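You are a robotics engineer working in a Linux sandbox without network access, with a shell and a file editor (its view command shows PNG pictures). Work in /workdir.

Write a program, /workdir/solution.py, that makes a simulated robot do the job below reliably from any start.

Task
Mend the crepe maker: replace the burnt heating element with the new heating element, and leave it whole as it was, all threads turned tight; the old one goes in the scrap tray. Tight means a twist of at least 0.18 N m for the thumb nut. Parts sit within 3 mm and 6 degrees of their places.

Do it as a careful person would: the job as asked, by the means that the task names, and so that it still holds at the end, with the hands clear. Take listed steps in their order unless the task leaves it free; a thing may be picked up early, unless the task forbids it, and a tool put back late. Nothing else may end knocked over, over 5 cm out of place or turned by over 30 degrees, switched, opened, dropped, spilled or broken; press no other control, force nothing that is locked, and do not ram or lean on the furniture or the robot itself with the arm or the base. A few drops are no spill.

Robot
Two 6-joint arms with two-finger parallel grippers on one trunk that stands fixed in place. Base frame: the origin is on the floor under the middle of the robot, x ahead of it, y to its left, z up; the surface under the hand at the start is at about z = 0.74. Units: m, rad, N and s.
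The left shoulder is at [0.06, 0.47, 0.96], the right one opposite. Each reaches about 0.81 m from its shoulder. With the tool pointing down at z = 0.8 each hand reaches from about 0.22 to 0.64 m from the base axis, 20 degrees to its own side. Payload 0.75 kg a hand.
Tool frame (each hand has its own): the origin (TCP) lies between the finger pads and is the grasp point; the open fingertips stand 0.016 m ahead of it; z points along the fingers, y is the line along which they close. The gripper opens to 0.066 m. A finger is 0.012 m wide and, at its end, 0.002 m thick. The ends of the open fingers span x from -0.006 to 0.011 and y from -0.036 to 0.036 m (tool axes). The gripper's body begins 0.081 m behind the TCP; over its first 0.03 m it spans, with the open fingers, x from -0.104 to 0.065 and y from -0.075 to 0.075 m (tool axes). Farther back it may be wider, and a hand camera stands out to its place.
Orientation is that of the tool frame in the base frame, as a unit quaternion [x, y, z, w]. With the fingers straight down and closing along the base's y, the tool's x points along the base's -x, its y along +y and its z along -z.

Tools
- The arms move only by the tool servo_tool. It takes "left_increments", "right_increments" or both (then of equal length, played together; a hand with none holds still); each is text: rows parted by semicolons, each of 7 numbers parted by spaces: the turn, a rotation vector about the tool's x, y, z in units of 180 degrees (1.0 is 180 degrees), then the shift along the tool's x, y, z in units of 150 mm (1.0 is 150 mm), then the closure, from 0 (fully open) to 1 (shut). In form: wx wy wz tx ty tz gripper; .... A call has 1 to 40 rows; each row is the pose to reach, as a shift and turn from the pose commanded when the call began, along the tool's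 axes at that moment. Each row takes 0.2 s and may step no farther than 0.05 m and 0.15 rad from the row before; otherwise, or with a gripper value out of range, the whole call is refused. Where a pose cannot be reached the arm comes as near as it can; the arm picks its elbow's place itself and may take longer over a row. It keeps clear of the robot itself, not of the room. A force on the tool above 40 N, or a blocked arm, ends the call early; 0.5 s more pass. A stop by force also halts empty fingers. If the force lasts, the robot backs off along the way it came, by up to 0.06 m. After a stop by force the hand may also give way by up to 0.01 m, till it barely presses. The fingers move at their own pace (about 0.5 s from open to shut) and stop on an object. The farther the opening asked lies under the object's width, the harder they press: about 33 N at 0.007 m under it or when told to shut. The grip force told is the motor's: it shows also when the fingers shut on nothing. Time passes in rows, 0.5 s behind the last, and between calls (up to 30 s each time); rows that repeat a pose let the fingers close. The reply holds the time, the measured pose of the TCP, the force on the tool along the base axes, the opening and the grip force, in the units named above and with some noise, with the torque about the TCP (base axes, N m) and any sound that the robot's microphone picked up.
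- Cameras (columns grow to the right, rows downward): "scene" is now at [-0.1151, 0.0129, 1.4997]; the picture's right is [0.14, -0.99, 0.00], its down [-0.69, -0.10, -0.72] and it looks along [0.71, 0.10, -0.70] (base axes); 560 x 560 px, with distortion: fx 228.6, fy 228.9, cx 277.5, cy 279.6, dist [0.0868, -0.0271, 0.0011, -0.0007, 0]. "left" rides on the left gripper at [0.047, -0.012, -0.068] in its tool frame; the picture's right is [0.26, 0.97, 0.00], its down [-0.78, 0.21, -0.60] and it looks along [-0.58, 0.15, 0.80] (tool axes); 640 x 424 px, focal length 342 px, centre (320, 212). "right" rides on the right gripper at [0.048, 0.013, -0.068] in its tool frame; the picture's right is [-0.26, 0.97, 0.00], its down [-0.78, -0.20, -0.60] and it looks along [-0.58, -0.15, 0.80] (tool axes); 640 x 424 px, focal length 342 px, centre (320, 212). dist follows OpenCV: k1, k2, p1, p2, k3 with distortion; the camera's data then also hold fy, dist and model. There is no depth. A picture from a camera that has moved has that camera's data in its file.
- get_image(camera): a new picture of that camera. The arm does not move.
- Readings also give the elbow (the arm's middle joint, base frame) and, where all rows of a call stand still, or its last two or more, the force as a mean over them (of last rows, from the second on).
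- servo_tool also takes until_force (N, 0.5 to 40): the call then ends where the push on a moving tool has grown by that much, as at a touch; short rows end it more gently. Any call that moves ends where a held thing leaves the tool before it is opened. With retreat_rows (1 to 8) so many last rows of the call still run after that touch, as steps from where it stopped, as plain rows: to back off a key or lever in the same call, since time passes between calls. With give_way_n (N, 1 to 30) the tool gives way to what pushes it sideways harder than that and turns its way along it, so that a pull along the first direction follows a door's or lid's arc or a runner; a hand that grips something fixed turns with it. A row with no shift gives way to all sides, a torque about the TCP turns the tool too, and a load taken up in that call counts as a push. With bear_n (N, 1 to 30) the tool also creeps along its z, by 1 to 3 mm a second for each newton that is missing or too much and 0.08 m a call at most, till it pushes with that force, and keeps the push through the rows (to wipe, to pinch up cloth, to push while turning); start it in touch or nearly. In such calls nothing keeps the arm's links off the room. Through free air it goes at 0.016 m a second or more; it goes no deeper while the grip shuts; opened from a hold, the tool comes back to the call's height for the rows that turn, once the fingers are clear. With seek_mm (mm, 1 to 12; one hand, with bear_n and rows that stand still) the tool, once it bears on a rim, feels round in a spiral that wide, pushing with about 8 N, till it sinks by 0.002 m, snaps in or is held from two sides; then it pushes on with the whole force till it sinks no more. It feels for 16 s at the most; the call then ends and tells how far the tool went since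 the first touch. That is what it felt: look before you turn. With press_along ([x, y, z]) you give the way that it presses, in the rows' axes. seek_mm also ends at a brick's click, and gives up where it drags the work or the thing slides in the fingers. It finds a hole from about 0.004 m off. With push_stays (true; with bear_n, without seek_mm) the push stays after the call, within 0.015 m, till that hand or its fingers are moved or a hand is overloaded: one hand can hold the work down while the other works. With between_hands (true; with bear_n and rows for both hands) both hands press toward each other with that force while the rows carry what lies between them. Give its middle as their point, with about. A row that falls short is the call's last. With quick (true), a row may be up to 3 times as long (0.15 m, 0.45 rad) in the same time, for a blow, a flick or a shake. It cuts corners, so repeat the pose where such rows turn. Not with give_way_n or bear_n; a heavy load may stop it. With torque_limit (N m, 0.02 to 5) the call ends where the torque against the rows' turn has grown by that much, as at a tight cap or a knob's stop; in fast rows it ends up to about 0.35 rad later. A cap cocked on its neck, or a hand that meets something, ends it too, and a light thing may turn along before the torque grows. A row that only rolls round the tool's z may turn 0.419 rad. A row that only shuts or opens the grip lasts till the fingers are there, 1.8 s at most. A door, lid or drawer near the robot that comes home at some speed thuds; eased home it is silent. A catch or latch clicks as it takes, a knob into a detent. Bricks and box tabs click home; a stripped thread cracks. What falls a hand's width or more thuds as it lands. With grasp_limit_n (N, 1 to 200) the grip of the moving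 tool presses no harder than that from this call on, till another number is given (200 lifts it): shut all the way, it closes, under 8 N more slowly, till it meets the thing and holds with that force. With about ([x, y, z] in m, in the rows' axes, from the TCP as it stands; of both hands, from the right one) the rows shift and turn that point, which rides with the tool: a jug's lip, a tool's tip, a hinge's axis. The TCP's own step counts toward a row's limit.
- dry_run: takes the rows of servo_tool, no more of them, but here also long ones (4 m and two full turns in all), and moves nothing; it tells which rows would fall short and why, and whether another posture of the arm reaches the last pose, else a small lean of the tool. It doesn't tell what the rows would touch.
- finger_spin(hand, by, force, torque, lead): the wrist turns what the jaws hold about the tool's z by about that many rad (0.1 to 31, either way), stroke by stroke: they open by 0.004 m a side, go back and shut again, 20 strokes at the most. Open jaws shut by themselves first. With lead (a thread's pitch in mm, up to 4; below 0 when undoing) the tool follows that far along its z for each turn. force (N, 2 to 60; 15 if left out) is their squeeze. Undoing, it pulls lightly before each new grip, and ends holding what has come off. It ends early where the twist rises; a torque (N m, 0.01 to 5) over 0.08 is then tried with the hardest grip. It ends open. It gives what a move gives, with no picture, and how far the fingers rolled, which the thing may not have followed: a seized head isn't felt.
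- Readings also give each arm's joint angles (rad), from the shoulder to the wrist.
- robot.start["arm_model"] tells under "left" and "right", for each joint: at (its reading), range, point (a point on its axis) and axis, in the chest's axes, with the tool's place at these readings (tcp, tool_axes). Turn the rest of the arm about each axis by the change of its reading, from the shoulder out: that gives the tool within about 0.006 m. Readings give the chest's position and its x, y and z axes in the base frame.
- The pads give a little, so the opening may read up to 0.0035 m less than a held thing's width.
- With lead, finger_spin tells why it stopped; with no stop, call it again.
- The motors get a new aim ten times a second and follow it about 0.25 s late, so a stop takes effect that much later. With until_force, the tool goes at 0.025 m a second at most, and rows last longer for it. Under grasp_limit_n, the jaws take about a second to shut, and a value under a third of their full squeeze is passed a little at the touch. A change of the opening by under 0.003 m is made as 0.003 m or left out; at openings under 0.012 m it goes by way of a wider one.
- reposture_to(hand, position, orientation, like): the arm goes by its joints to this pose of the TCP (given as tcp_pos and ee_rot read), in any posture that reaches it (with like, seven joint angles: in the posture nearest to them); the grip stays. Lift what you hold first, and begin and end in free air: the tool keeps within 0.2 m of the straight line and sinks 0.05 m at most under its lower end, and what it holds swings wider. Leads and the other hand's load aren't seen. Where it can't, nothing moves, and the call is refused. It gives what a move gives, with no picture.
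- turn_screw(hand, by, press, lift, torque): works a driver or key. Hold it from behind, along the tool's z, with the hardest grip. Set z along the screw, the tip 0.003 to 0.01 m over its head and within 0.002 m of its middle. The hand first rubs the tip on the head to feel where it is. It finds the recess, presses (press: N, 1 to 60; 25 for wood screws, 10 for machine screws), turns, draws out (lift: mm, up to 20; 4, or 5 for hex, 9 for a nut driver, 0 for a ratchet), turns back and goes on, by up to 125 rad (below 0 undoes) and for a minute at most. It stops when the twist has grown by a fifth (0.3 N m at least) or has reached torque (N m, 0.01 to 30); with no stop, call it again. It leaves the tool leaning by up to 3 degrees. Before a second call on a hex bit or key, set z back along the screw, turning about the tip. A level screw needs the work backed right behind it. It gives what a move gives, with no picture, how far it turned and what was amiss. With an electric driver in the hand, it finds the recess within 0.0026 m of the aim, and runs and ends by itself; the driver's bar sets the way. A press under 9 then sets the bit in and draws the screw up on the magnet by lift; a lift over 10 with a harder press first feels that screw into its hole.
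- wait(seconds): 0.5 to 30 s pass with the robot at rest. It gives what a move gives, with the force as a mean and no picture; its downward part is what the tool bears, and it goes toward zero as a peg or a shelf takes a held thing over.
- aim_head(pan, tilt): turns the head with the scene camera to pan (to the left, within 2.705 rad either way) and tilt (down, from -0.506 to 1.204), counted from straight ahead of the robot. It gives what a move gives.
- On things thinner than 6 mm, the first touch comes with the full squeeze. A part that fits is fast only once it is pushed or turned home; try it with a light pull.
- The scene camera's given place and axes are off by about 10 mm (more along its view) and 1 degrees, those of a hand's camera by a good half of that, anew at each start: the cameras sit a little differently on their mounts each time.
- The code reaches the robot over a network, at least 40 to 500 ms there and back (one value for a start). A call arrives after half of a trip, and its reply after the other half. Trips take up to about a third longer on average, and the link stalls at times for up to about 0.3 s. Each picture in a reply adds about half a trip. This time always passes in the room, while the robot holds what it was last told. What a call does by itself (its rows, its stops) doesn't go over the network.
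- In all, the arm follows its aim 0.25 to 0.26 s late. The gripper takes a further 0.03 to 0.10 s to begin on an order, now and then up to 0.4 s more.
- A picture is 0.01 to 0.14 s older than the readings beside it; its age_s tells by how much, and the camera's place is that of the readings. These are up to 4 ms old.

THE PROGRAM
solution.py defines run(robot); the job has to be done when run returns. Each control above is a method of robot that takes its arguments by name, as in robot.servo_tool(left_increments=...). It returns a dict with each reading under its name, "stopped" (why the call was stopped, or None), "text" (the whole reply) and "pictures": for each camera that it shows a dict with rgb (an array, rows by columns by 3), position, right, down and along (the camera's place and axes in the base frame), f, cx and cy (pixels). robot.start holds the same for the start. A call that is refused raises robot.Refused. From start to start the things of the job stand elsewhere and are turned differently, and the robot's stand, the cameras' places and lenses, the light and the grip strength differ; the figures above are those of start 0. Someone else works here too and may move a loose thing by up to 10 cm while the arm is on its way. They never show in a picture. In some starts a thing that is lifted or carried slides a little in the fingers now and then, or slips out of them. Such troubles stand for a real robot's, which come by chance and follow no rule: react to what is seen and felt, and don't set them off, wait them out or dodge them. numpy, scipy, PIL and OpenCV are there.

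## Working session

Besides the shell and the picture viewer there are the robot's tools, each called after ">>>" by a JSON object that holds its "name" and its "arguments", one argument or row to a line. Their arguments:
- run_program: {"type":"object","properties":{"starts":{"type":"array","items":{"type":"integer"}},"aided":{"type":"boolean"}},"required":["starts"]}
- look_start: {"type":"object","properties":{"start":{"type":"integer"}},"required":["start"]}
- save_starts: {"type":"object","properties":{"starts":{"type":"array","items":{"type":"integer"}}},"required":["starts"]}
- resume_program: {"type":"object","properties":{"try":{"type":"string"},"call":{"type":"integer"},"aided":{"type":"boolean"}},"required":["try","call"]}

Start 0 reads:
clock: 0.0
left_tcp_pos: [0.4187, 0.2732, 1.0335]
left_ee_rot: [0.001, 1.0, 0.005, -0.009]
left_force: [-0.3, -0.5, -0.3]
left_wrist_torque: [0.0, 0.04, 0.03]
left_opening: 0.066
left_grip_force: 0.0
left_joint angles: [0.501, 0.183, 0.0, 1.422, 0.0, 1.555, 0.499]
left_elbow: [0.1589, 0.4149, 1.244]
right_tcp_pos: [0.3497, -0.0353, 1.0245]
right_ee_rot: [-0.004, 1.0, -0.01, -0.007]
right_force: [0.1, 0.0, -0.1]
right_wrist_torque: [0.03, 0.01, 0.02]
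right_opening: 0.066
right_grip_force: 0.0
right_joint angles: [0.983, 0.682, 0.0, 0.658, 0.002, 1.826, 0.972]
right_elbow: [0.1911, -0.2739, 1.1551]
chest position: [-0.0, -0.0001, 0.96]
chest axes: [[1.0, 0.0, 0.0], [0.0, 1.0, 0.0], [0.0, 0.0, 1.0]]
head pan, tilt: [0.14, 0.771]
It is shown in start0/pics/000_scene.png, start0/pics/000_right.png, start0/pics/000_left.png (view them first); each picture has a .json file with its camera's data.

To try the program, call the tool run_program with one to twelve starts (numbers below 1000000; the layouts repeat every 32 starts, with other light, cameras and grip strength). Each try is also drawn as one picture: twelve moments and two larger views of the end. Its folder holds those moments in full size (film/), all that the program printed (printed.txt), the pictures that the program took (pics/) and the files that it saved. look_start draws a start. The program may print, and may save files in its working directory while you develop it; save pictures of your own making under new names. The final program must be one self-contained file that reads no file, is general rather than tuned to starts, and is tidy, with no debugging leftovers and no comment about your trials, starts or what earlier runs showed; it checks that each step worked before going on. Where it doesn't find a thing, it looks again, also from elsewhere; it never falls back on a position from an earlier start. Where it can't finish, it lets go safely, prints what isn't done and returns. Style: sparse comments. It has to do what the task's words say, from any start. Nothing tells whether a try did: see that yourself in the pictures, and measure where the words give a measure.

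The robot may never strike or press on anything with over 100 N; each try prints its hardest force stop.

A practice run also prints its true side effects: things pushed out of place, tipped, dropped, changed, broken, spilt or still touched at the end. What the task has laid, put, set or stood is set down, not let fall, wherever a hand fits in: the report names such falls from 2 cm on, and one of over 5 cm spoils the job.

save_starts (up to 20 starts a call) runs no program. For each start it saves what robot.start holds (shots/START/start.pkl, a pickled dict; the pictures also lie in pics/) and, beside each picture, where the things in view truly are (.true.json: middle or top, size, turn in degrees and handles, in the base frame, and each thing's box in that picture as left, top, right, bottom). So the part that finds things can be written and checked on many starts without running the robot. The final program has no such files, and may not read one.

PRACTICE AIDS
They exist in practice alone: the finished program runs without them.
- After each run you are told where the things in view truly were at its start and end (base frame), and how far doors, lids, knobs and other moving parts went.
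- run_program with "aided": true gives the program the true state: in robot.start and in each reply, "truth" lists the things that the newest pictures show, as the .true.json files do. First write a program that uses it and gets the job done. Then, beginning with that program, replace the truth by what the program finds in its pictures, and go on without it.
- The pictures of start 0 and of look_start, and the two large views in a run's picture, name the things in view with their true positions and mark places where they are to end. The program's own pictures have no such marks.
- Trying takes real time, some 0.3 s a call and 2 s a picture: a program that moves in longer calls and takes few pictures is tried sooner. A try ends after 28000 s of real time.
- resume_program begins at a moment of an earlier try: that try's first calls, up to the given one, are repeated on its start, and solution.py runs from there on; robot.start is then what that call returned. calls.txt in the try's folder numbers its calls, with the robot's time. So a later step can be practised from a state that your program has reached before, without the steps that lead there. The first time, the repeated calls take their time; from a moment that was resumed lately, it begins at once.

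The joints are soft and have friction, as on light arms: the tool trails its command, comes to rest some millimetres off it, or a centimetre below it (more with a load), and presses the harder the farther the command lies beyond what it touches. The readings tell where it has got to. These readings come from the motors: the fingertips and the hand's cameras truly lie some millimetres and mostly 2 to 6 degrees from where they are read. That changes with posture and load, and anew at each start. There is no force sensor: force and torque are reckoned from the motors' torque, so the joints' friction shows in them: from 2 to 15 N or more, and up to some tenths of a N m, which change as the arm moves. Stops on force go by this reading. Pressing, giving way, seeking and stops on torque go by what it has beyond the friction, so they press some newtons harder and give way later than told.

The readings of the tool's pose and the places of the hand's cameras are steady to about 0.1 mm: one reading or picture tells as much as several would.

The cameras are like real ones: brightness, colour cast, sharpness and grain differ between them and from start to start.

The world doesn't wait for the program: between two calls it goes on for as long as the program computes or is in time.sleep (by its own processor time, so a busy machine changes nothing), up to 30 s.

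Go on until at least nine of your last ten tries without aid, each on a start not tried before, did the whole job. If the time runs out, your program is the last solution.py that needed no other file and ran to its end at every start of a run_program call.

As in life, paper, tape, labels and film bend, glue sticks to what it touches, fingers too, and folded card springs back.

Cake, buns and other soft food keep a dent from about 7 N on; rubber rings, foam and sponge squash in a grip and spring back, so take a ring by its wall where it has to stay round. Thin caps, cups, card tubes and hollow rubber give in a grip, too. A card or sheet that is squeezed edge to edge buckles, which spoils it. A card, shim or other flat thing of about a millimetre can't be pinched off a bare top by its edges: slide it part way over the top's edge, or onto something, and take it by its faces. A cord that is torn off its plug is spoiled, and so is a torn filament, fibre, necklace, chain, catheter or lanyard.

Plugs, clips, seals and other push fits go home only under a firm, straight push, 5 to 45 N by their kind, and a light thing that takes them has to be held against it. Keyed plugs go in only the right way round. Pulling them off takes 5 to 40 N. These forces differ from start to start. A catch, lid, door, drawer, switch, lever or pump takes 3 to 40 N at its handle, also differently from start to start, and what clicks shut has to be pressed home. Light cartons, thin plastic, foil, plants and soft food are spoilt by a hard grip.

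```bash
cd /workdir; ls -laR . | head -50; cat start0/pics/*.json; nproc; free -g; python3 -V; python3 -c "import cv2, scipy, numpy; print(cv2.__version__, scipy.__version__, numpy.__version__)"; pip list 2>/dev/null
```

```text
.:
total 16
drwxr-xr-x  4 agent agent 4096 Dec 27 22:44 .
drwxr-xr-x 22 root  root  4096 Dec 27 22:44 ..
drwxr-xr-x  2 agent agent 4096 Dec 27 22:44 pics
drwxr-xr-x  3 agent agent 4096 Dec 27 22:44 start0

./pics:
total 8
drwxr-xr-x 2 agent agent 4096 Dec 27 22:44 .
drwxr-xr-x 4 agent agent 4096 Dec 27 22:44 ..

./start0:
total 12
drwxr-xr-x 3 agent agent 4096 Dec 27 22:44 .
drwxr-xr-x 4 agent agent 4096 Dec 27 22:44 ..
drwxr-xr-x 2 agent agent 4096 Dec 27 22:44 pics

./start0/pics:
total 1156
drwxr-xr-x 2 agent agent   4096 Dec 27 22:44 .
drwxr-xr-x 3 agent agent   4096 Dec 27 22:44 ..
-rw-r--r-- 1 agent agent    198 Jan  1  1970 000_left.json
-rw-r--r-- 1 agent agent 368555 Jan  1  1970 000_left.png
-rw-r--r-- 1 agent agent    198 Jan  1  1970 000_right.json
-rw-r--r-- 1 agent agent 341413 Jan  1  1970 000_right.png
-rw-r--r-- 1 agent agent    275 Jan  1  1970 000_scene.json
-rw-r--r-- 1 agent agent 448333 Jan  1  1970 000_scene.png
{"position": [0.3714, 0.2611, 1.1024], "right": [-0.2531, 0.9674, 0.0148], "down": [0.7876, 0.1971, 0.5838], "along": [0.5619, 0.1594, -0.8118], "f": 342.2, "cx": 320.0, "cy": 212.0, "age_s": 0.028}{"position": [0.3029, -0.022, 1.0927], "right": [0.2477, 0.9686, -0.0222], "down": [0.7863, -0.1876, 0.5887], "along": [0.566, -0.1632, -0.808], "f": 342.2, "cx": 320.0, "cy": 212.0, "age_s": 0.038}{"position": [-0.1151, 0.0129, 1.4997], "right": [0.1394, -0.9902, 0.0], "down": [-0.6897, -0.0971, -0.7175], "along": [0.7105, 0.1, -0.6965], "f": 228.6, "cx": 277.5, "cy": 279.6, "fy": 228.9, "dist": [0.0868, -0.0271, 0.0011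, -0.0007, 0], "model": "radial", "age_s": 0.049}2
               total        used        free      shared  buff/cache   available
Mem:               3           0           3           0           0           3
Swap:              0           0           0
Python 3.13.15
4.12.0 1.16.1 2.3.5
```

View /workdir/start0/pics/000_scene.png

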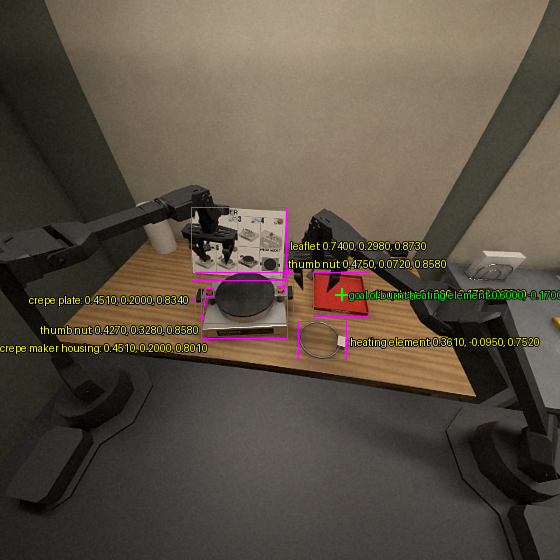

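View /workdir/start0/pics/000_right.png

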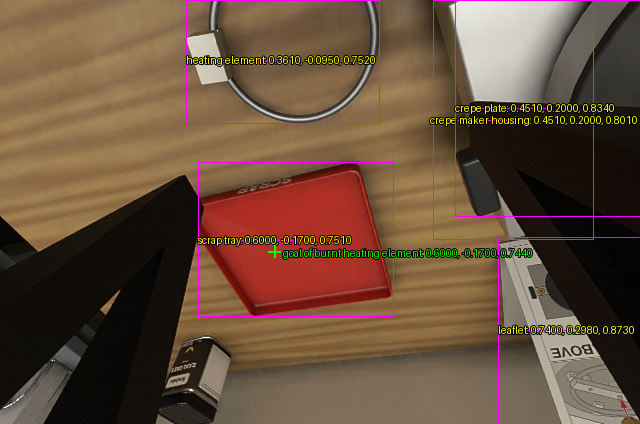

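View /workdir/start0/pics/000_left.png

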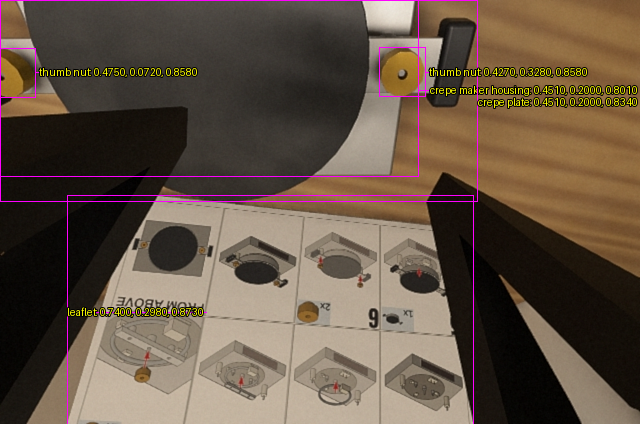

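>>> {"name": "save_starts", "arguments": {
  "starts": [0,1,2,3,4,5,6,7,8,9,10,11,12,13,14,15,16,17,18,19]
}}

```text
shots/0: start.pkl, pics/000_scene.true.json, pics/000_right.true.json, pics/000_left.true.json
shots/1: start.pkl, pics/000_scene.true.json, pics/000_right.true.json, pics/000_left.true.json
shots/2: start.pkl, pics/000_scene.true.json, pics/000_right.true.json, pics/000_left.true.json
shots/3: start.pkl, pics/000_scene.true.json, pics/000_right.true.json, pics/000_left.true.json
shots/4: start.pkl, pics/000_scene.true.json, pics/000_right.true.json, pics/000_left.true.json
shots/5: start.pkl, pics/000_scene.true.json, pics/000_right.true.json, pics/000_left.true.json
shots/6: start.pkl, pics/000_scene.true.json, pics/000_right.true.json, pics/000_left.true.json
shots/7: start.pkl, pics/000_scene.true.json, pics/000_right.true.json, pics/000_left.true.json
shots/8: start.pkl, pics/000_scene.true.json, pics/000_right.true.json, pics/000_left.true.json
shots/9: start.pkl, pics/000_scene.true.json, pics/000_right.true.json, pics/000_left.true.json
shots/10: start.pkl, pics/000_scene.true.json, pics/000_right.true.json, pics/000_left.true.json
shots/11: start.pkl, pics/000_scene.true.json, pics/000_right.true.json, pics/000_left.true.json
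shots/12: start.pkl, pics/000_scene.true.json, pics/000_right.true.json, pics/000_left.true.json
shots/13: start.pkl, pics/000_scene.true.json, pics/000_right.true.json, pics/000_left.true.json
shots/14: start.pkl, pics/000_scene.true.json, pics/000_right.true.json, pics/000_left.true.json
shots/15: start.pkl, pics/000_scene.true.json, pics/000_right.true.json, pics/000_left.true.json
shots/16: start.pkl, pics/000_scene.true.json, pics/000_right.true.json, pics/000_left.true.json
shots/17: start.pkl, pics/000_scene.true.json, pics/000_right.true.json, pics/000_left.true.json
shots/18: start.pkl, pics/000_scene.true.json, pics/000_right.true.json, pics/000_left.true.json
shots/19: start.pkl, pics/000_scene.true.json, pics/000_right.true.json, pics/000_left.true.json
```

>>> {"name": "look_start", "arguments": {
  "start": 1
}}

```text
clock: 0.0
left_tcp_pos: [0.3323, 0.1215, 1.0298]
left_ee_rot: [0.002, 1.0, 0.009, -0.007]
left_force: [0.3, 0.6, -0.3]
left_wrist_torque: [0.02, 0.02, 0.0]
left_opening: 0.0659
left_grip_force: 0.1
left_joint angles: [0.908, 0.305, 0.0, 1.262, 0.002, 1.599, 0.904]
left_elbow: [0.15, 0.3541, 1.2281]
right_tcp_pos: [0.3377, -0.1001, 1.043]
right_ee_rot: [-0.003, 1.0, -0.009, -0.007]
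right_force: [-0.6, 0.4, -0.3]
right_wrist_torque: [0.04, 0.0, 0.04]
right_opening: 0.0659
right_grip_force: 0.0
right_joint angles: [0.927, 0.387, 0.0, 1.093, 0.002, 1.684, 0.92]
right_elbow: [0.161, -0.335, 1.2151]
chest position: [0.0001, 0.0002, 0.9599]
chest axes: [[1.0, 0.0, 0.0], [0.0, 1.0, 0.0], [0.0, 0.0, 1.0]]
head pan, tilt: [-0.033, 0.819]
pictures: runs/002_start1/pics/000_scene.png, runs/002_start1/pics/000_right.png, runs/002_start1/pics/000_left.png
```

```bash
cd /workdir; cat shots/0/pics/000_scene.true.json; echo; cat shots/0/pics/000_left.true.json; echo; ls shots/0/pics; python3 -c "
import pickle
d=pickle.load(open('shots/0/start.pkl','rb'))
def show(d,p=''):
    for k,v in d.items():
        if isinstance(v,dict): print(p,k,':'); show(v,p+'   ')
        elif hasattr(v,'shape') and v.size>20: print(p,k,v.shape,v.dtype)
        else: print(p,k,v)
show(d)
"
```

```text
{"time_s": 0.0, "things": [{"name": "crepe maker housing", "centre": [0.451, 0.2, 0.801], "size": [0.3, 0.24, 0.123], "yaw": -79.0, "tilt": 0, "foot_top_z": [0.74, 0.863], "box": [201, 280, 287, 338]}, {"name": "heating element", "centre": [0.361, -0.095, 0.752], "size": [0.152, 0.164, 0.025], "yaw": -8.0, "tilt": 0, "foot_top_z": [0.74, 0.765], "box": [298, 321, 346, 359]}, {"name": "crepe plate", "centre": [0.451, 0.2, 0.834], "size": [0.354, 0.219, 0.042], "yaw": -79.0, "tilt": 0, "foot_top_z": [0.813, 0.855], "box": [195, 272, 293, 323]}, {"name": "thumb nut", "centre": [0.427, 0.328, 0.858], "size": [0.028, 0.028, 0.018], "yaw": -79.0, "tilt": 0, "foot_top_z": [0.849, 0.867], "box": [205, 288, 213, 296]}, {"name": "thumb nut", "centre": [0.475, 0.072, 0.858], "size": [0.028, 0.028, 0.018], "yaw": -79.0, "tilt": 0, "foot_top_z": [0.849, 0.867], "box": [277, 286, 284, 293]}, {"name":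 "maker scrap", "top": [0.6, -0.17, 0.744], "size": [0.214, 0.209], "yaw": -90.0}, {"name": "leaflet", "centre": [0.74, 0.298, 0.873], "size": [0.42, 0.193, 0.265], "yaw": -88.0, "tilt": 0, "foot_top_z": [0.74, 1.005], "box": [191, 207, 286, 280]}, {"name": "scrap tray", "centre": [0.6, -0.17, 0.751], "size": [0.22, 0.215, 0.022], "yaw": -90.0, "tilt": 0, "foot_top_z": [0.74, 0.762], "box": [313, 272, 369, 316]}]}
{"time_s": 0.0, "things": [{"name": "crepe maker housing", "centre": [0.451, 0.2, 0.801], "size": [0.3, 0.24, 0.123], "yaw": -79.0, "tilt": 0, "foot_top_z": [0.74, 0.863], "box": [0, 0, 418, 176]}, {"name": "heating element", "centre": [0.361, -0.095, 0.752], "size": [0.152, 0.164, 0.025], "yaw": -8.0, "tilt": 0, "foot_top_z": [0.74, 0.765]}, {"name": "crepe plate", "centre": [0.451, 0.2, 0.834], "size": [0.354, 0.219, 0.042], "yaw": -79.0, "tilt": 0, "foot_top_z": [0.813, 0.855], "box": [0, 0, 477, 201]}, {"name": "thumb nut", "centre": [0.427, 0.328, 0.858], "size": [0.028, 0.028, 0.018], "yaw": -79.0, "tilt": 0, "foot_top_z": [0.849, 0.867], "box": [379, 47, 425, 96]}, {"name": "thumb nut", "centre": [0.475, 0.072, 0.858], "size": [0.028, 0.028, 0.018], "yaw": -79.0, "tilt": 0, "foot_top_z": [0.849, 0.867], "box": [0, 48, 35, 97]}, {"name": "maker scrap", "top": [0.6, -0.17, 0.744], "size": [0.214, 0.209], "yaw": -90.0}, {"name": "leaflet", "centre": [0.74, 0.298, 0.873], "size": [0.42, 0.193, 0.265], "yaw": -88.0, "tilt": 0, "foot_top_z": [0.74, 1.005], "box": [67, 195, 473, 424]}, {"name": "scrap tray", "centre": [0.6, -0.17, 0.751], "size": [0.22, 0.215, 0.022], "yaw": -90.0, "tilt": 0, "foot_top_z": [0.74, 0.762]}]}
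000_left.json
000_left.png
000_left.true.json
000_right.json
000_right.png
000_right.true.json
000_scene.json
000_scene.png
000_scene.true.json
 stopped None
 text clock: 0.0
left_tcp_pos: [0.4187, 0.2732, 1.0335]
left_ee_rot: [0.001, 1.0, 0.005, -0.009]
left_force: [-0.3, -0.5, -0.3]
left_wrist_torque: [0.0, 0.04, 0.03]
left_opening: 0.066
left_grip_force: 0.0
left_joint angles: [0.501, 0.183, 0.0, 1.422, 0.0, 1.555, 0.499]
left_elbow: [0.1589, 0.4149, 1.244]
right_tcp_pos: [0.3497, -0.0353, 1.0245]
right_ee_rot: [-0.004, 1.0, -0.01, -0.007]
right_force: [0.1, 0.0, -0.1]
right_wrist_torque: [0.03, 0.01, 0.02]
right_opening: 0.066
right_grip_force: 0.0
right_joint angles: [0.983, 0.682, 0.0, 0.658, 0.002, 1.826, 0.972]
right_elbow: [0.1911, -0.2739, 1.1551]
chest position: [-0.0, -0.0001, 0.96]
chest axes: [[1.0, 0.0, 0.0], [0.0, 1.0, 0.0], [0.0, 0.0, 1.0]]
head pan, tilt: [0.14, 0.771]
 clock 0.0
 left_tcp_pos [0.4187, 0.2732, 1.0335]
 left_ee_rot [0.001, 1.0, 0.005, -0.009]
 left_force [-0.3, -0.5, -0.3]
 left_wrist_torque [0.0, 0.04, 0.03]
 left_opening 0.066
 left_grip_force 0.0
 left_joint angles [0.501, 0.183, 0.0, 1.422, 0.0, 1.555, 0.499]
 left_elbow [0.1589, 0.4149, 1.244]
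 right_tcp_pos [0.3497, -0.0353, 1.0245]
 right_ee_rot [-0.004, 1.0, -0.01, -0.007]
 right_force [0.1, 0.0, -0.1]
 right_wrist_torque [0.03, 0.01, 0.02]
 right_opening 0.066
 right_grip_force 0.0
 right_joint angles [0.983, 0.682, 0.0, 0.658, 0.002, 1.826, 0.972]
 right_elbow [0.1911, -0.2739, 1.1551]
 chest position [-0.0, -0.0001, 0.96]
 chest axes [[1.0, 0.0, 0.0], [0.0, 1.0, 0.0], [0.0, 0.0, 1.0]]
 head pan, tilt [0.14, 0.771]
 pictures :
    scene :
       position [-0.1151  0.0129  1.4997]
       right [ 0.1394 -0.9902  0.    ]
       down [-0.6897 -0.0971 -0.7175]
       along [ 0.7105  0.1    -0.6965]
       f 228.6
       cx 277.5
       cy 279.6
       fy 228.9
       dist [ 0.0868 -0.0271  0.0011 -0.0007  0.    ]
       model radial
       age_s 0.049
       rgb (560, 560, 3) uint8
    right :
       position [ 0.3029 -0.022   1.0927]
       right [ 0.2477  0.9686 -0.0222]
       down [ 0.7863 -0.1876  0.5887]
       along [ 0.566  -0.1632 -0.808 ]
       f 342.2
       cx 320.0
       cy 212.0
       age_s 0.038
       rgb (424, 640, 3) uint8
    left :
       position [0.3714 0.2611 1.1024]
       right [-0.2531  0.9674  0.0148]
       down [0.7876 0.1971 0.5838]
       along [ 0.5619  0.1594 -0.8118]
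       f 342.2
       cx 320.0
       cy 212.0
       age_s 0.028
       rgb (424, 640, 3) uint8
 arm_model :
    left :
       at [0.50178, 0.18396, 0.00017, 1.42297, 0.0, 1.55544, 0.49916]
       range [[-3.05433, 3.05433], [-1.81514, 1.22173], [0.0, 0.0], [0.03491, 3.10669], [-3.05433, 3.05433], [-1.8326, 2.19911], [-3.05433, 3.05433]]
       point [[0.06, 0.47, -0.0481], [0.06, 0.47, 0.0], [0.06, 0.47, 0.0], [0.1594, 0.4154, 0.284], [0.3347, 0.3193, 0.2768], [0.4223, 0.2712, 0.2732], [0.4204, 0.2723, 0.1685]]
       axis [[0.0, 0.0, -1.0], [0.481, 0.8767, 0.0], [0.0, 0.0, 0.0], [0.481, 0.8767, 0.0], [-0.8762, 0.4807, 0.0362], [0.481, 0.8767, 0.0], [0.0183, -0.01, 0.9998]]
       slides [False, False, False, False, False, False, False]
       tcp [0.4187, 0.2732, 0.0735]
       tool_axes [[-0.9998, 0.0017, 0.0175], [0.0018, 0.9999, 0.01], [-0.0175, 0.01, -0.9998]]
    right :
       at [0.98262, 0.68173, 0.0, 0.65781, 0.00105, 1.82614, 0.97267]
       range [[-3.05433, 3.05433], [-1.81514, 1.22173], [0.0, 0.0], [0.03491, 3.10669], [-3.05433, 3.05433], [-1.8326, 2.19911], [-3.05433, 3.05433]]
       point [[0.06, -0.47, -0.048], [0.06, -0.47, 0.0], [0.06, -0.47, 0.0], [0.1905, -0.2743, 0.1954], [0.2986, -0.1123, 0.2413], [0.3526, -0.0313, 0.2642], [0.3511, -0.0334, 0.1595]]
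       axis [[0.0, 0.0, 1.0], [-0.8319, 0.5549, 0.0], [0.0, 0.0, 0.0], [-0.8319, 0.5549, 0.0], [0.5401, 0.8098, 0.2293], [-0.8321, 0.5546, 0.0011], [-0.0142, -0.0194, -0.9997]]
       slides [False, False, False, False, False, False, False]
       tcp [0.3498, -0.0352, 0.0645]
       tool_axes [[-0.9999, -0.0093, 0.0136], [-0.0096, 0.9998, -0.0192], [-0.0134, -0.0194, -0.9997]]
```

View /workdir/runs/002_start1/pics/000_scene.png

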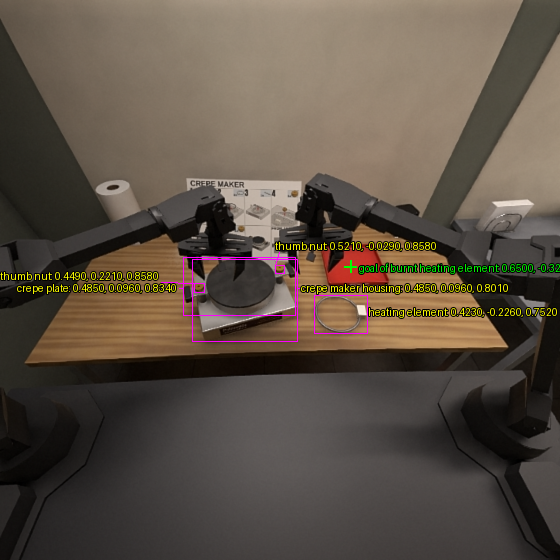

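>>> {"name": "save_starts", "arguments": {
  "starts": [20,21,22,23,24,25,26,27,28,29,30,31]
}}

```text
shots/20: start.pkl, pics/000_scene.true.json, pics/000_right.true.json, pics/000_left.true.json
shots/21: start.pkl, pics/000_scene.true.json, pics/000_right.true.json, pics/000_left.true.json
shots/22: start.pkl, pics/000_scene.true.json, pics/000_right.true.json, pics/000_left.true.json
shots/23: start.pkl, pics/000_scene.true.json, pics/000_right.true.json, pics/000_left.true.json
shots/24: start.pkl, pics/000_scene.true.json, pics/000_right.true.json, pics/000_left.true.json
shots/25: start.pkl, pics/000_scene.true.json, pics/000_right.true.json, pics/000_left.true.json
shots/26: start.pkl, pics/000_scene.true.json, pics/000_right.true.json, pics/000_left.true.json
shots/27: start.pkl, pics/000_scene.true.json, pics/000_right.true.json, pics/000_left.true.json
shots/28: start.pkl, pics/000_scene.true.json, pics/000_right.true.json, pics/000_left.true.json
shots/29: start.pkl, pics/000_scene.true.json, pics/000_right.true.json, pics/000_left.true.json
shots/30: start.pkl, pics/000_scene.true.json, pics/000_right.true.json, pics/000_left.true.json
shots/31: start.pkl, pics/000_scene.true.json, pics/000_right.true.json, pics/000_left.true.json
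```

```bash
cd /workdir; mkdir -p dev; cat > dev/tab.py <<'E'
import json,pickle,glob,os
for s in range(32):
    if not os.path.exists(f'shots/{s}'): continue
    T={}
    for c in ('scene','left','right'):
        for t in json.load(open(f'shots/{s}/pics/000_{c}.true.json'))['things']:
            k=t['name']+str(t.get('centre',t.get('top')))
            T[k]=t
    d=pickle.load(open(f'shots/{s}/start.pkl','rb'))
    print(s,'L',d['left_tcp_pos'],'R',d['right_tcp_pos'],'cam',d['pictures']['scene']['position'], d['head pan, tilt'], d['arm_model']['left']['point'][1], d['chest position'])
    for t in T.values():
        if t['name'] in('maker scrap',): continue
        print('    ',t['name'],t.get('centre',t.get('top')),t['size'],t['yaw'])
E
python3 dev/tab.py
```

```text
0 L [0.4187, 0.2732, 1.0335] R [0.3497, -0.0353, 1.0245] cam [-0.1151  0.0129  1.4997] [0.14, 0.771] [0.06, 0.47, 0.0] [-0.0, -0.0001, 0.96]
     crepe maker housing [0.451, 0.2, 0.801] [0.3, 0.24, 0.123] -79.0
     heating element [0.361, -0.095, 0.752] [0.152, 0.164, 0.025] -8.0
     crepe plate [0.451, 0.2, 0.834] [0.354, 0.219, 0.042] -79.0
     thumb nut [0.427, 0.328, 0.858] [0.028, 0.028, 0.018] -79.0
     thumb nut [0.475, 0.072, 0.858] [0.028, 0.028, 0.018] -79.0
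     leaflet [0.74, 0.298, 0.873] [0.42, 0.193, 0.265] -88.0
     scrap tray [0.6, -0.17, 0.751] [0.22, 0.215, 0.022] -90.0
1 L [0.3323, 0.1215, 1.0298] R [0.3377, -0.1001, 1.043] cam [-0.117  -0.003   1.4954] [-0.033, 0.819] [0.06, 0.47, 0.0] [0.0001, 0.0002, 0.9599]
     crepe maker housing [0.485, 0.096, 0.801] [0.3, 0.24, 0.123] -74.0
     heating element [0.423, -0.226, 0.752] [0.152, 0.164, 0.025] -4.0
     crepe plate [0.485, 0.096, 0.834] [0.354, 0.219, 0.042] -74.0
     thumb nut [0.449, 0.221, 0.858] [0.028, 0.028, 0.018] -74.0
     thumb nut [0.521, -0.029, 0.858] [0.028, 0.028, 0.018] -74.0
2 L [0.3507, 0.3789, 1.0522] R [0.3505, -0.0153, 0.9895] cam [-0.1175  0.0058  1.4949] [0.066, 0.824] [0.06, 0.47, 0.0] [0.0001, 0.0, 0.96]
     crepe maker housing [0.465, 0.277, 0.801] [0.3, 0.24, 0.123] -125.0
     heating element [0.345, -0.206, 0.752] [0.152, 0.164, 0.025] 129.0
     crepe plate [0.465, 0.277, 0.834] [0.354, 0.219, 0.042] -125.0
     thumb nut [0.54, 0.383, 0.858] [0.028, 0.028, 0.018] -125.0
     thumb nut [0.391, 0.17, 0.858] [0.028, 0.028, 0.018] -125.0
     scrap tray [0.6, -0.17, 0.751] [0.22, 0.215, 0.022] -90.0
3 L [0.314, 0.1638, 1.0766] R [0.2688, -0.1054, 1.0781] cam [-0.1289 -0.0021  1.4804] [-0.026, 0.997] [0.06, 0.47, 0.0] [0.0, -0.0001, 0.96]
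     crepe maker housing [0.476, 0.076, 0.801] [0.3, 0.24, 0.123] -87.0
     heating element [0.35, -0.211, 0.752] [0.152, 0.164, 0.025] -178.0
     crepe plate [0.476, 0.076, 0.834] [0.354, 0.219, 0.042] -87.0
     thumb nut [0.468, 0.206, 0.858] [0.028, 0.028, 0.018] -87.0
     thumb nut [0.483, -0.054, 0.858] [0.028, 0.028, 0.018] -87.0
4 L [0.3635, 0.2073, 1.0496] R [0.2803, -0.0681, 1.0447] cam [-0.1274  0.0073  1.4823] [0.091, 0.972] [0.06, 0.47, 0.0] [0.0, 0.0, 0.9598]
     crepe maker housing [0.491, 0.162, 0.801] [0.3, 0.24, 0.123] -121.0
     heating element [0.37, -0.231, 0.752] [0.152, 0.164, 0.025] -165.0
     crepe plate [0.491, 0.162, 0.834] [0.354, 0.219, 0.042] -121.0
     thumb nut [0.558, 0.273, 0.858] [0.028, 0.028, 0.018] -121.0
     thumb nut [0.425, 0.05, 0.858] [0.028, 0.028, 0.018] -121.0
5 L [0.3502, 0.3131, 1.0553] R [0.3495, -0.0392, 0.9902] cam [-0.1181  0.007   1.4939] [0.079, 0.834] [0.06, 0.47, 0.0] [-0.0001, 0.0001, 0.9601]
     crepe maker housing [0.464, 0.188, 0.801] [0.3, 0.24, 0.123] -131.0
     heating element [0.339, -0.25, 0.752] [0.152, 0.164, 0.025] 156.0
     crepe plate [0.464, 0.188, 0.834] [0.354, 0.219, 0.042] -131.0
     thumb nut [0.549, 0.286, 0.858] [0.028, 0.028, 0.018] -131.0
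     thumb nut [0.378, 0.09, 0.858] [0.028, 0.028, 0.018] -131.0
     scrap tray [0.6, -0.17, 0.751] [0.22, 0.215, 0.022] -90.0
6 L [0.3464, 0.2347, 1.0763] R [0.3272, -0.1313, 0.9919] cam [-0.124  -0.0101  1.4866] [-0.12, 0.918] [0.06, 0.47, 0.0] [0.0001, 0.0001, 0.9601]
     crepe maker housing [0.5, 0.137, 0.801] [0.3, 0.24, 0.123] -82.0
     heating element [0.417, -0.407, 0.752] [0.152, 0.164, 0.025] -151.0
     crepe plate [0.5, 0.137, 0.834] [0.354, 0.219, 0.042] -82.0
     thumb nut [0.481, 0.266, 0.858] [0.028, 0.028, 0.018] -82.0
     thumb nut [0.519, 0.009, 0.858] [0.028, 0.028, 0.018] -82.0
     scrap tray [0.65, -0.27, 0.751] [0.22, 0.215, 0.022] -90.0
7 L [0.34, 0.2972, 1.0472] R [0.2821, -0.0604, 1.0731] cam [-0.1227  0.0127  1.4886] [0.15, 0.895] [0.06, 0.47, 0.0] [-0.0001, 0.0001, 0.9598]
     crepe maker housing [0.566, 0.249, 0.801] [0.3, 0.24, 0.123] -53.0
     heating element [0.472, -0.197, 0.752] [0.152, 0.164, 0.025] 164.0
     crepe plate [0.566, 0.249, 0.834] [0.354, 0.219, 0.042] -53.0
     thumb nut [0.489, 0.353, 0.858] [0.028, 0.028, 0.018] -53.0
     thumb nut [0.644, 0.145, 0.858] [0.028, 0.028, 0.018] -53.0
8 L [0.4348, 0.3827, 1.045] R [0.3462, -0.0617, 0.9903] cam [-0.1326  0.0074  1.477 ] [0.099, 1.04] [0.06, 0.47, 0.0] [0.0001, 0.0001, 0.9601]
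     crepe maker housing [0.454, 0.227, 0.801] [0.3, 0.24, 0.123] -82.0
     heating element [0.341, -0.048, 0.752] [0.152, 0.164, 0.025] -84.0
     crepe plate [0.454, 0.227, 0.834] [0.354, 0.219, 0.042] -82.0
     thumb nut [0.436, 0.355, 0.858] [0.028, 0.028, 0.018] -82.0
     thumb nut [0.473, 0.098, 0.858] [0.028, 0.028, 0.018] -82.0
     scrap tray [0.6, -0.27, 0.751] [0.22, 0.215, 0.022] -90.0
9 L [0.3241, 0.7165, 0.9815] R [0.3222, -0.144, 0.9922] cam [-0.1158 -0.0128  1.4986] [-0.14, 0.784] [0.06, 0.47, 0.0] [0.0001, -0.0001, 0.9601]
     crepe maker housing [0.494, 0.075, 0.801] [0.3, 0.24, 0.123] -101.0
     heating element [0.363, -0.225, 0.752] [0.152, 0.164, 0.025] 68.0
     crepe plate [0.494, 0.075, 0.834] [0.354, 0.219, 0.042] -101.0
     thumb nut [0.519, 0.203, 0.858] [0.028, 0.028, 0.018] -101.0
     thumb nut [0.47, -0.053, 0.858] [0.028, 0.028, 0.018] -101.0
     scrap tray [0.6, -0.32, 0.751] [0.22, 0.215, 0.022] -90.0
10 L [0.3752, 0.184, 0.992] R [0.3078, -0.1731, 1.0511] cam [-0.1162 -0.0067  1.497 ] [-0.073, 0.801] [0.06, 0.47, 0.0] [0.0, 0.0001, 0.96]
     crepe maker housing [0.48, 0.059, 0.801] [0.3, 0.24, 0.123] -94.0
     heating element [0.343, -0.233, 0.752] [0.152, 0.164, 0.025] -27.0
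     crepe plate [0.48, 0.059, 0.834] [0.354, 0.219, 0.042] -94.0
     thumb nut [0.489, 0.189, 0.858] [0.028, 0.028, 0.018] -94.0
     thumb nut [0.47, -0.07, 0.858] [0.028, 0.028, 0.018] -94.0
     leaflet [0.753, 0.105, 0.873] [0.42, 0.193, 0.265] -93.0
     scrap tray [0.6, -0.32, 0.751] [0.22, 0.215, 0.022] -90.0
11 L [0.3419, 0.3347, 1.0875] R [0.287, 0.0098, 0.9903] cam [-0.1254  0.0121  1.4854] [0.148, 0.934] [0.06, 0.47, 0.0] [0.0, -0.0, 0.96]
     crepe maker housing [0.561, 0.291, 0.801] [0.3, 0.24, 0.123] -102.0
     heating element [0.42, -0.027, 0.752] [0.152, 0.164, 0.025] -69.0
     crepe plate [0.561, 0.291, 0.834] [0.354, 0.219, 0.042] -102.0
     thumb nut [0.587, 0.418, 0.858] [0.028, 0.028, 0.018] -102.0
     thumb nut [0.535, 0.164, 0.858] [0.028, 0.028, 0.018] -102.0
12 L [0.3231, 0.1435, 1.0133] R [0.28, -0.0695, 1.0756] cam [-0.1153  0.0046  1.4981] [0.051, 0.789] [0.06, 0.47, 0.0] [-0.0001, 0.0, 0.9601]
     crepe maker housing [0.438, 0.115, 0.801] [0.3, 0.24, 0.123] -99.0
     heating element [0.343, -0.243, 0.752] [0.152, 0.164, 0.025] 121.0
     crepe plate [0.438, 0.115, 0.834] [0.354, 0.219, 0.042] -99.0
     thumb nut [0.459, 0.243, 0.858] [0.028, 0.028, 0.018] -99.0
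     thumb nut [0.417, -0.013, 0.858] [0.028, 0.028, 0.018] -99.0
     leaflet [0.706, 0.01, 0.873] [0.42, 0.193, 0.265] -90.0
13 L [0.2771, 0.0822, 1.0736] R [0.3197, -0.1501, 1.0141] cam [-0.1304 -0.0133  1.48  ] [-0.173, 1.0] [0.06, 0.47, 0.0] [-0.0001, 0.0, 0.96]
     crepe maker housing [0.427, 0.055, 0.801] [0.3, 0.24, 0.123] -71.0
     heating element [0.367, -0.446, 0.752] [0.152, 0.164, 0.025] 107.0
     crepe plate [0.427, 0.055, 0.834] [0.354, 0.219, 0.042] -71.0
     thumb nut [0.385, 0.178, 0.858] [0.028, 0.028, 0.018] -71.0
     thumb nut [0.47, -0.068, 0.858] [0.028, 0.028, 0.018] -71.0
14 L [0.3463, 0.235, 1.0761] R [0.3495, -0.0323, 0.9901] cam [-0.1216 -0.0026  1.4889] [-0.03, 0.892] [0.06, 0.47, 0.0] [-0.0002, -0.0, 0.9599]
     crepe maker housing [0.469, 0.214, 0.801] [0.3, 0.24, 0.123] -83.0
     heating element [0.368, -0.388, 0.752] [0.152, 0.164, 0.025] -85.0
     crepe plate [0.469, 0.214, 0.834] [0.354, 0.219, 0.042] -83.0
     thumb nut [0.454, 0.343, 0.858] [0.028, 0.028, 0.018] -83.0
     thumb nut [0.484, 0.085, 0.858] [0.028, 0.028, 0.018] -83.0
     scrap tray [0.6, -0.27, 0.751] [0.22, 0.215, 0.022] -90.0
15 L [0.4124, 0.281, 1.0228] R [0.3334, -0.1148, 1.0394] cam [-0.1299 -0.0089  1.4798] [-0.113, 1.004] [0.06, 0.47, 0.0] [-0.0001, 0.0, 0.96]
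     crepe maker housing [0.531, 0.15, 0.801] [0.3, 0.24, 0.123] -96.0
     heating element [0.384, -0.398, 0.752] [0.152, 0.164, 0.025] -68.0
     crepe plate [0.531, 0.15, 0.834] [0.354, 0.219, 0.042] -96.0
     thumb nut [0.545, 0.279, 0.858] [0.028, 0.028, 0.018] -96.0
     thumb nut [0.516, 0.021, 0.858] [0.028, 0.028, 0.018] -96.0
16 L [0.3568, 0.2181, 1.0318] R [0.3296, -0.1253, 0.9923] cam [-0.1156 -0.0062  1.4977] [-0.066, 0.792] [0.06, 0.47, 0.0] [-0.0002, 0.0001, 0.9601]
     crepe maker housing [0.496, 0.118, 0.801] [0.3, 0.24, 0.123] -105.0
     heating element [0.423, -0.258, 0.752] [0.152, 0.164, 0.025] 68.0
     crepe plate [0.496, 0.118, 0.834] [0.354, 0.219, 0.042] -105.0
     thumb nut [0.53, 0.244, 0.858] [0.028, 0.028, 0.018] -105.0
     thumb nut [0.462, -0.007, 0.858] [0.028, 0.028, 0.018] -105.0
17 L [0.3516, 0.227, 1.0154] R [0.327, -0.1329, 1.0457] cam [-0.1268  0.0038  1.4827] [0.047, 0.967] [0.06, 0.47, 0.0] [-0.0, -0.0, 0.96]
     crepe maker housing [0.51, 0.134, 0.801] [0.3, 0.24, 0.123] -50.0
     heating element [0.411, -0.187, 0.752] [0.152, 0.164, 0.025] -51.0
     crepe plate [0.51, 0.134, 0.834] [0.354, 0.219, 0.042] -50.0
     thumb nut [0.427, 0.233, 0.858] [0.028, 0.028, 0.018] -50.0
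     thumb nut [0.594, 0.034, 0.858] [0.028, 0.028, 0.018] -50.0
18 L [0.4117, 0.384, 1.0211] R [0.348, -0.0476, 0.9906] cam [-0.1119  0.002   1.5037] [0.021, 0.728] [0.06, 0.47, 0.0] [-0.0001, -0.0001, 0.9601]
     crepe maker housing [0.478, 0.224, 0.801] [0.3, 0.24, 0.123] -57.0
     heating element [0.46, -0.382, 0.752] [0.152, 0.164, 0.025] 84.0
     crepe plate [0.478, 0.224, 0.834] [0.354, 0.219, 0.042] -57.0
     thumb nut [0.407, 0.332, 0.858] [0.028, 0.028, 0.018] -57.0
     thumb nut [0.55, 0.115, 0.858] [0.028, 0.028, 0.018] -57.0
     scrap tray [0.479, -0.107, 0.751] [0.22, 0.215, 0.022] -3.0
19 L [0.399, 0.2962, 1.0613] R [0.3428, -0.0791, 0.9911] cam [-0.1242  0.0166  1.4876] [0.199, 0.908] [0.06, 0.47, 0.0] [0.0, 0.0001, 0.9602]
     crepe maker housing [0.466, 0.19, 0.801] [0.3, 0.24, 0.123] -62.0
     heating element [0.366, -0.191, 0.752] [0.152, 0.164, 0.025] 68.0
     crepe plate [0.466, 0.19, 0.834] [0.354, 0.219, 0.042] -62.0
     thumb nut [0.405, 0.305, 0.858] [0.028, 0.028, 0.018] -62.0
     thumb nut [0.526, 0.075, 0.858] [0.028, 0.028, 0.018] -62.0
     scrap tray [0.6, -0.22, 0.751] [0.22, 0.215, 0.022] -90.0
20 L [0.3107, 0.1707, 1.0444] R [0.3315, -0.1216, 0.9919] cam [-0.1261 -0.0046  1.4835] [-0.056, 0.956] [0.06, 0.47, 0.0] [-0.0001, -0.0002, 0.9598]
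     crepe maker housing [0.423, 0.142, 0.801] [0.3, 0.24, 0.123] -94.0
     heating element [0.37, -0.317, 0.752] [0.152, 0.164, 0.025] -73.0
     crepe plate [0.423, 0.142, 0.834] [0.354, 0.219, 0.042] -94.0
     thumb nut [0.433, 0.272, 0.858] [0.028, 0.028, 0.018] -94.0
     thumb nut [0.414, 0.012, 0.858] [0.028, 0.028, 0.018] -94.0
     scrap tray [0.6, -0.27, 0.751] [0.22, 0.215, 0.022] -90.0
21 L [0.3378, 0.2465, 1.0715] R [0.2726, -0.0957, 1.0766] cam [-1.2430e-01  8.0000e-04  1.4855e+00] [0.009, 0.932] [0.06, 0.47, 0.0] [-0.0001, -0.0, 0.9602]
     crepe maker housing [0.54, 0.158, 0.801] [0.3, 0.24, 0.123] -67.0
     heating element [0.443, -0.2, 0.752] [0.152, 0.164, 0.025] 78.0
     crepe plate [0.54, 0.158, 0.834] [0.354, 0.219, 0.042] -67.0
     thumb nut [0.489, 0.277, 0.858] [0.028, 0.028, 0.018] -67.0
     thumb nut [0.591, 0.038, 0.858] [0.028, 0.028, 0.018] -67.0
22 L [0.3733, 0.1877, 0.9919] R [0.2822, -0.0565, 1.0713] cam [-0.1196  0.0104  1.4923] [0.119, 0.853] [0.06, 0.47, 0.0] [-0.0, -0.0001, 0.9599]
     crepe maker housing [0.473, 0.13, 0.801] [0.3, 0.24, 0.123] -87.0
     heating element [0.332, -0.141, 0.752] [0.152, 0.164, 0.025] 169.0
     crepe plate [0.473, 0.13, 0.834] [0.354, 0.219, 0.042] -87.0
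     thumb nut [0.467, 0.26, 0.858] [0.028, 0.028, 0.018] -87.0
     thumb nut [0.48, 0.001, 0.858] [0.028, 0.028, 0.018] -87.0
     leaflet [0.717, 0.142, 0.873] [0.42, 0.193, 0.265] -89.0
23 L [0.3835, 0.3468, 1.0331] R [0.3502, -0.0285, 0.9897] cam [-0.1136  0.0058  1.501 ] [0.063, 0.757] [0.06, 0.47, 0.0] [-0.0001, -0.0, 0.96]
     crepe maker housing [0.421, 0.274, 0.801] [0.3, 0.24, 0.123] -96.0
     heating element [0.342, -0.189, 0.752] [0.152, 0.164, 0.025] 34.0
     crepe plate [0.421, 0.274, 0.834] [0.354, 0.219, 0.042] -96.0
     thumb nut [0.434, 0.403, 0.858] [0.028, 0.028, 0.018] -96.0
     thumb nut [0.407, 0.145, 0.858] [0.028, 0.028, 0.018] -96.0
     scrap tray [0.6, -0.17, 0.751] [0.22, 0.215, 0.022] -90.0
     leaflet [0.757, 0.245, 0.873] [0.42, 0.193, 0.265] -92.0
24 L [0.4152, 0.3253, 1.0296] R [0.3507, -0.0164, 0.9896] cam [-0.1234  0.0091  1.4873] [0.11, 0.911] [0.06, 0.47, 0.0] [-0.0, -0.0002, 0.9601]
     crepe maker housing [0.51, 0.249, 0.801] [0.3, 0.24, 0.123] -143.0
     heating element [0.379, -0.1, 0.752] [0.152, 0.164, 0.025] -69.0
     crepe plate [0.51, 0.249, 0.834] [0.354, 0.219, 0.042] -143.0
     thumb nut [0.614, 0.327, 0.858] [0.028, 0.028, 0.018] -143.0
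     thumb nut [0.406, 0.171, 0.858] [0.028, 0.028, 0.018] -143.0
25 L [0.3512, 0.2277, 1.0524] R [0.3452, -0.0654, 0.9905] cam [-0.1257 -0.0037  1.484 ] [-0.045, 0.951] [0.06, 0.47, 0.0] [-0.0001, 0.0002, 0.9601]
     crepe maker housing [0.453, 0.203, 0.801] [0.3, 0.24, 0.123] -119.0
     heating element [0.362, -0.319, 0.752] [0.152, 0.164, 0.025] 52.0
     crepe plate [0.453, 0.203, 0.834] [0.354, 0.219, 0.042] -119.0
     thumb nut [0.515, 0.317, 0.858] [0.028, 0.028, 0.018] -119.0
     thumb nut [0.391, 0.089, 0.858] [0.028, 0.028, 0.018] -119.0
     scrap tray [0.6, -0.27, 0.751] [0.22, 0.215, 0.022] -90.0
26 L [0.3139, 0.7283, 1.0216] R [0.3322, -0.1192, 1.0155] cam [-1.2030e-01 -9.0000e-04  1.4905e+00] [-0.009, 0.873] [0.06, 0.47, 0.0] [-0.0001, -0.0001, 0.9601]
     crepe maker housing [0.499, 0.112, 0.801] [0.3, 0.24, 0.123] -74.0
     heating element [0.38, -0.169, 0.752] [0.152, 0.164, 0.025] 3.0
     crepe plate [0.499, 0.112, 0.834] [0.354, 0.219, 0.042] -74.0
     thumb nut [0.463, 0.236, 0.858] [0.028, 0.028, 0.018] -74.0
     thumb nut [0.535, -0.013, 0.858] [0.028, 0.028, 0.018] -74.0
27 L [0.304, 0.1825, 1.1049] R [0.3452, -0.0641, 0.991] cam [-0.1121 -0.0038  1.5035] [-0.04, 0.73] [0.06, 0.47, 0.0] [0.0, 0.0001, 0.96]
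     crepe maker housing [0.455, 0.15, 0.801] [0.3, 0.24, 0.123] -74.0
     heating element [0.358, -0.363, 0.752] [0.152, 0.164, 0.025] -123.0
     crepe plate [0.455, 0.15, 0.834] [0.354, 0.219, 0.042] -74.0
     thumb nut [0.419, 0.275, 0.858] [0.028, 0.028, 0.018] -74.0
     thumb nut [0.491, 0.025, 0.858] [0.028, 0.028, 0.018] -74.0
     scrap tray [0.6, -0.27, 0.751] [0.22, 0.215, 0.022] -90.0
28 L [0.2852, 0.2113, 1.1119] R [0.3494, -0.0394, 1.0234] cam [-0.1313  0.0139  1.4792] [0.182, 1.011] [0.06, 0.47, 0.0] [0.0, 0.0001, 0.96]
     crepe maker housing [0.487, 0.236, 0.801] [0.3, 0.24, 0.123] -76.0
     heating element [0.341, -0.221, 0.752] [0.152, 0.164, 0.025] 168.0
     crepe plate [0.487, 0.236, 0.834] [0.354, 0.219, 0.042] -76.0
     thumb nut [0.455, 0.362, 0.858] [0.028, 0.028, 0.018] -76.0
     thumb nut [0.519, 0.11, 0.858] [0.028, 0.028, 0.018] -76.0
     scrap tray [0.6, -0.17, 0.751] [0.22, 0.215, 0.022] -90.0
29 L [0.3397, 0.2438, 1.0679] R [0.3499, -0.0249, 0.9896] cam [-0.1216  0.0166  1.491 ] [0.192, 0.867] [0.06, 0.47, 0.0] [-0.0001, 0.0, 0.9598]
     crepe maker housing [0.46, 0.209, 0.801] [0.3, 0.24, 0.123] -127.0
     heating element [0.366, -0.131, 0.752] [0.152, 0.164, 0.025] -151.0
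     crepe plate [0.46, 0.209, 0.834] [0.354, 0.219, 0.042] -127.0
     thumb nut [0.538, 0.313, 0.858] [0.028, 0.028, 0.018] -127.0
     thumb nut [0.382, 0.105, 0.858] [0.028, 0.028, 0.018] -127.0
     scrap tray [0.6, -0.22, 0.751] [0.22, 0.215, 0.022] -90.0
30 L [0.3286, 0.2597, 1.0933] R [0.3467, -0.0592, 0.9903] cam [-0.1278  0.0167  1.4834] [0.208, 0.956] [0.06, 0.47, 0.0] [-0.0, -0.0002, 0.9599]
     crepe maker housing [0.437, 0.224, 0.801] [0.3, 0.24, 0.123] -111.0
     heating element [0.373, -0.128, 0.752] [0.152, 0.164, 0.025] -82.0
     crepe plate [0.437, 0.224, 0.834] [0.354, 0.219, 0.042] -111.0
     thumb nut [0.485, 0.345, 0.858] [0.028, 0.028, 0.018] -111.0
     thumb nut [0.39, 0.103, 0.858] [0.028, 0.028, 0.018] -111.0
     scrap tray [0.6, -0.22, 0.751] [0.22, 0.215, 0.022] -90.0
31 L [0.3166, 0.2741, 1.0872] R [0.2852, -0.0427, 1.0703] cam [-0.1221  0.021   1.4915] [0.243, 0.862] [0.06, 0.47, 0.0] [0.0, -0.0002, 0.9599]
     crepe maker housing [0.555, 0.282, 0.801] [0.3, 0.24, 0.123] -120.0
     heating element [0.429, -0.101, 0.752] [0.152, 0.164, 0.025] -173.0
     crepe plate [0.555, 0.282, 0.834] [0.354, 0.219, 0.042] -120.0
     thumb nut [0.621, 0.394, 0.858] [0.028, 0.028, 0.018] -120.0
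     thumb nut [0.49, 0.169, 0.858] [0.028, 0.028, 0.018] -120.0
```

```bash
cd /workdir; cat > dev/mont.py <<'E'
import sys,cv2,numpy as np
def mont(ims,n):
    h=max(i.shape[0] for i in ims); w=max(i.shape[1] for i in ims)
    R=(len(ims)+n-1)//n
    M=np.zeros((R*h,n*w,3),np.uint8)
    for k,i in enumerate(ims):
        M[k//n*h:k//n*h+i.shape[0],k%n*w:k%n*w+i.shape[1]]=i
    return M
if __name__=='__main__':
    out=sys.argv[1]; n=int(sys.argv[2]); sc=float(sys.argv[3])
    ims=[]
    for f in sys.argv[4:]:
        i=cv2.imread(f); i=cv2.resize(i,None,fx=sc,fy=sc,interpolation=cv2.INTER_AREA if sc<1 else cv2.INTER_CUBIC)
        cv2.putText(i,f.split('/')[-1][:-4],(3,12),0,0.45,(0,255,255),1); ims.append(i)
    cv2.imwrite(out,mont(ims,n))
E
python3 - <<'E'
import sys; sys.path.insert(0,'dev')
from mont import *
for a in (0,16):
    ims=[]
    for s in range(a,a+16):
        i=cv2.imread(f'shots/{s}/pics/000_scene.png')[130:400,70:490].copy()
        cv2.putText(i,str(s),(3,16),0,0.6,(0,255,255),2); ims.append(i)
    cv2.imwrite(f'pics/sc{a}.png',mont(ims,4))
E
```

```text
(no output)
```

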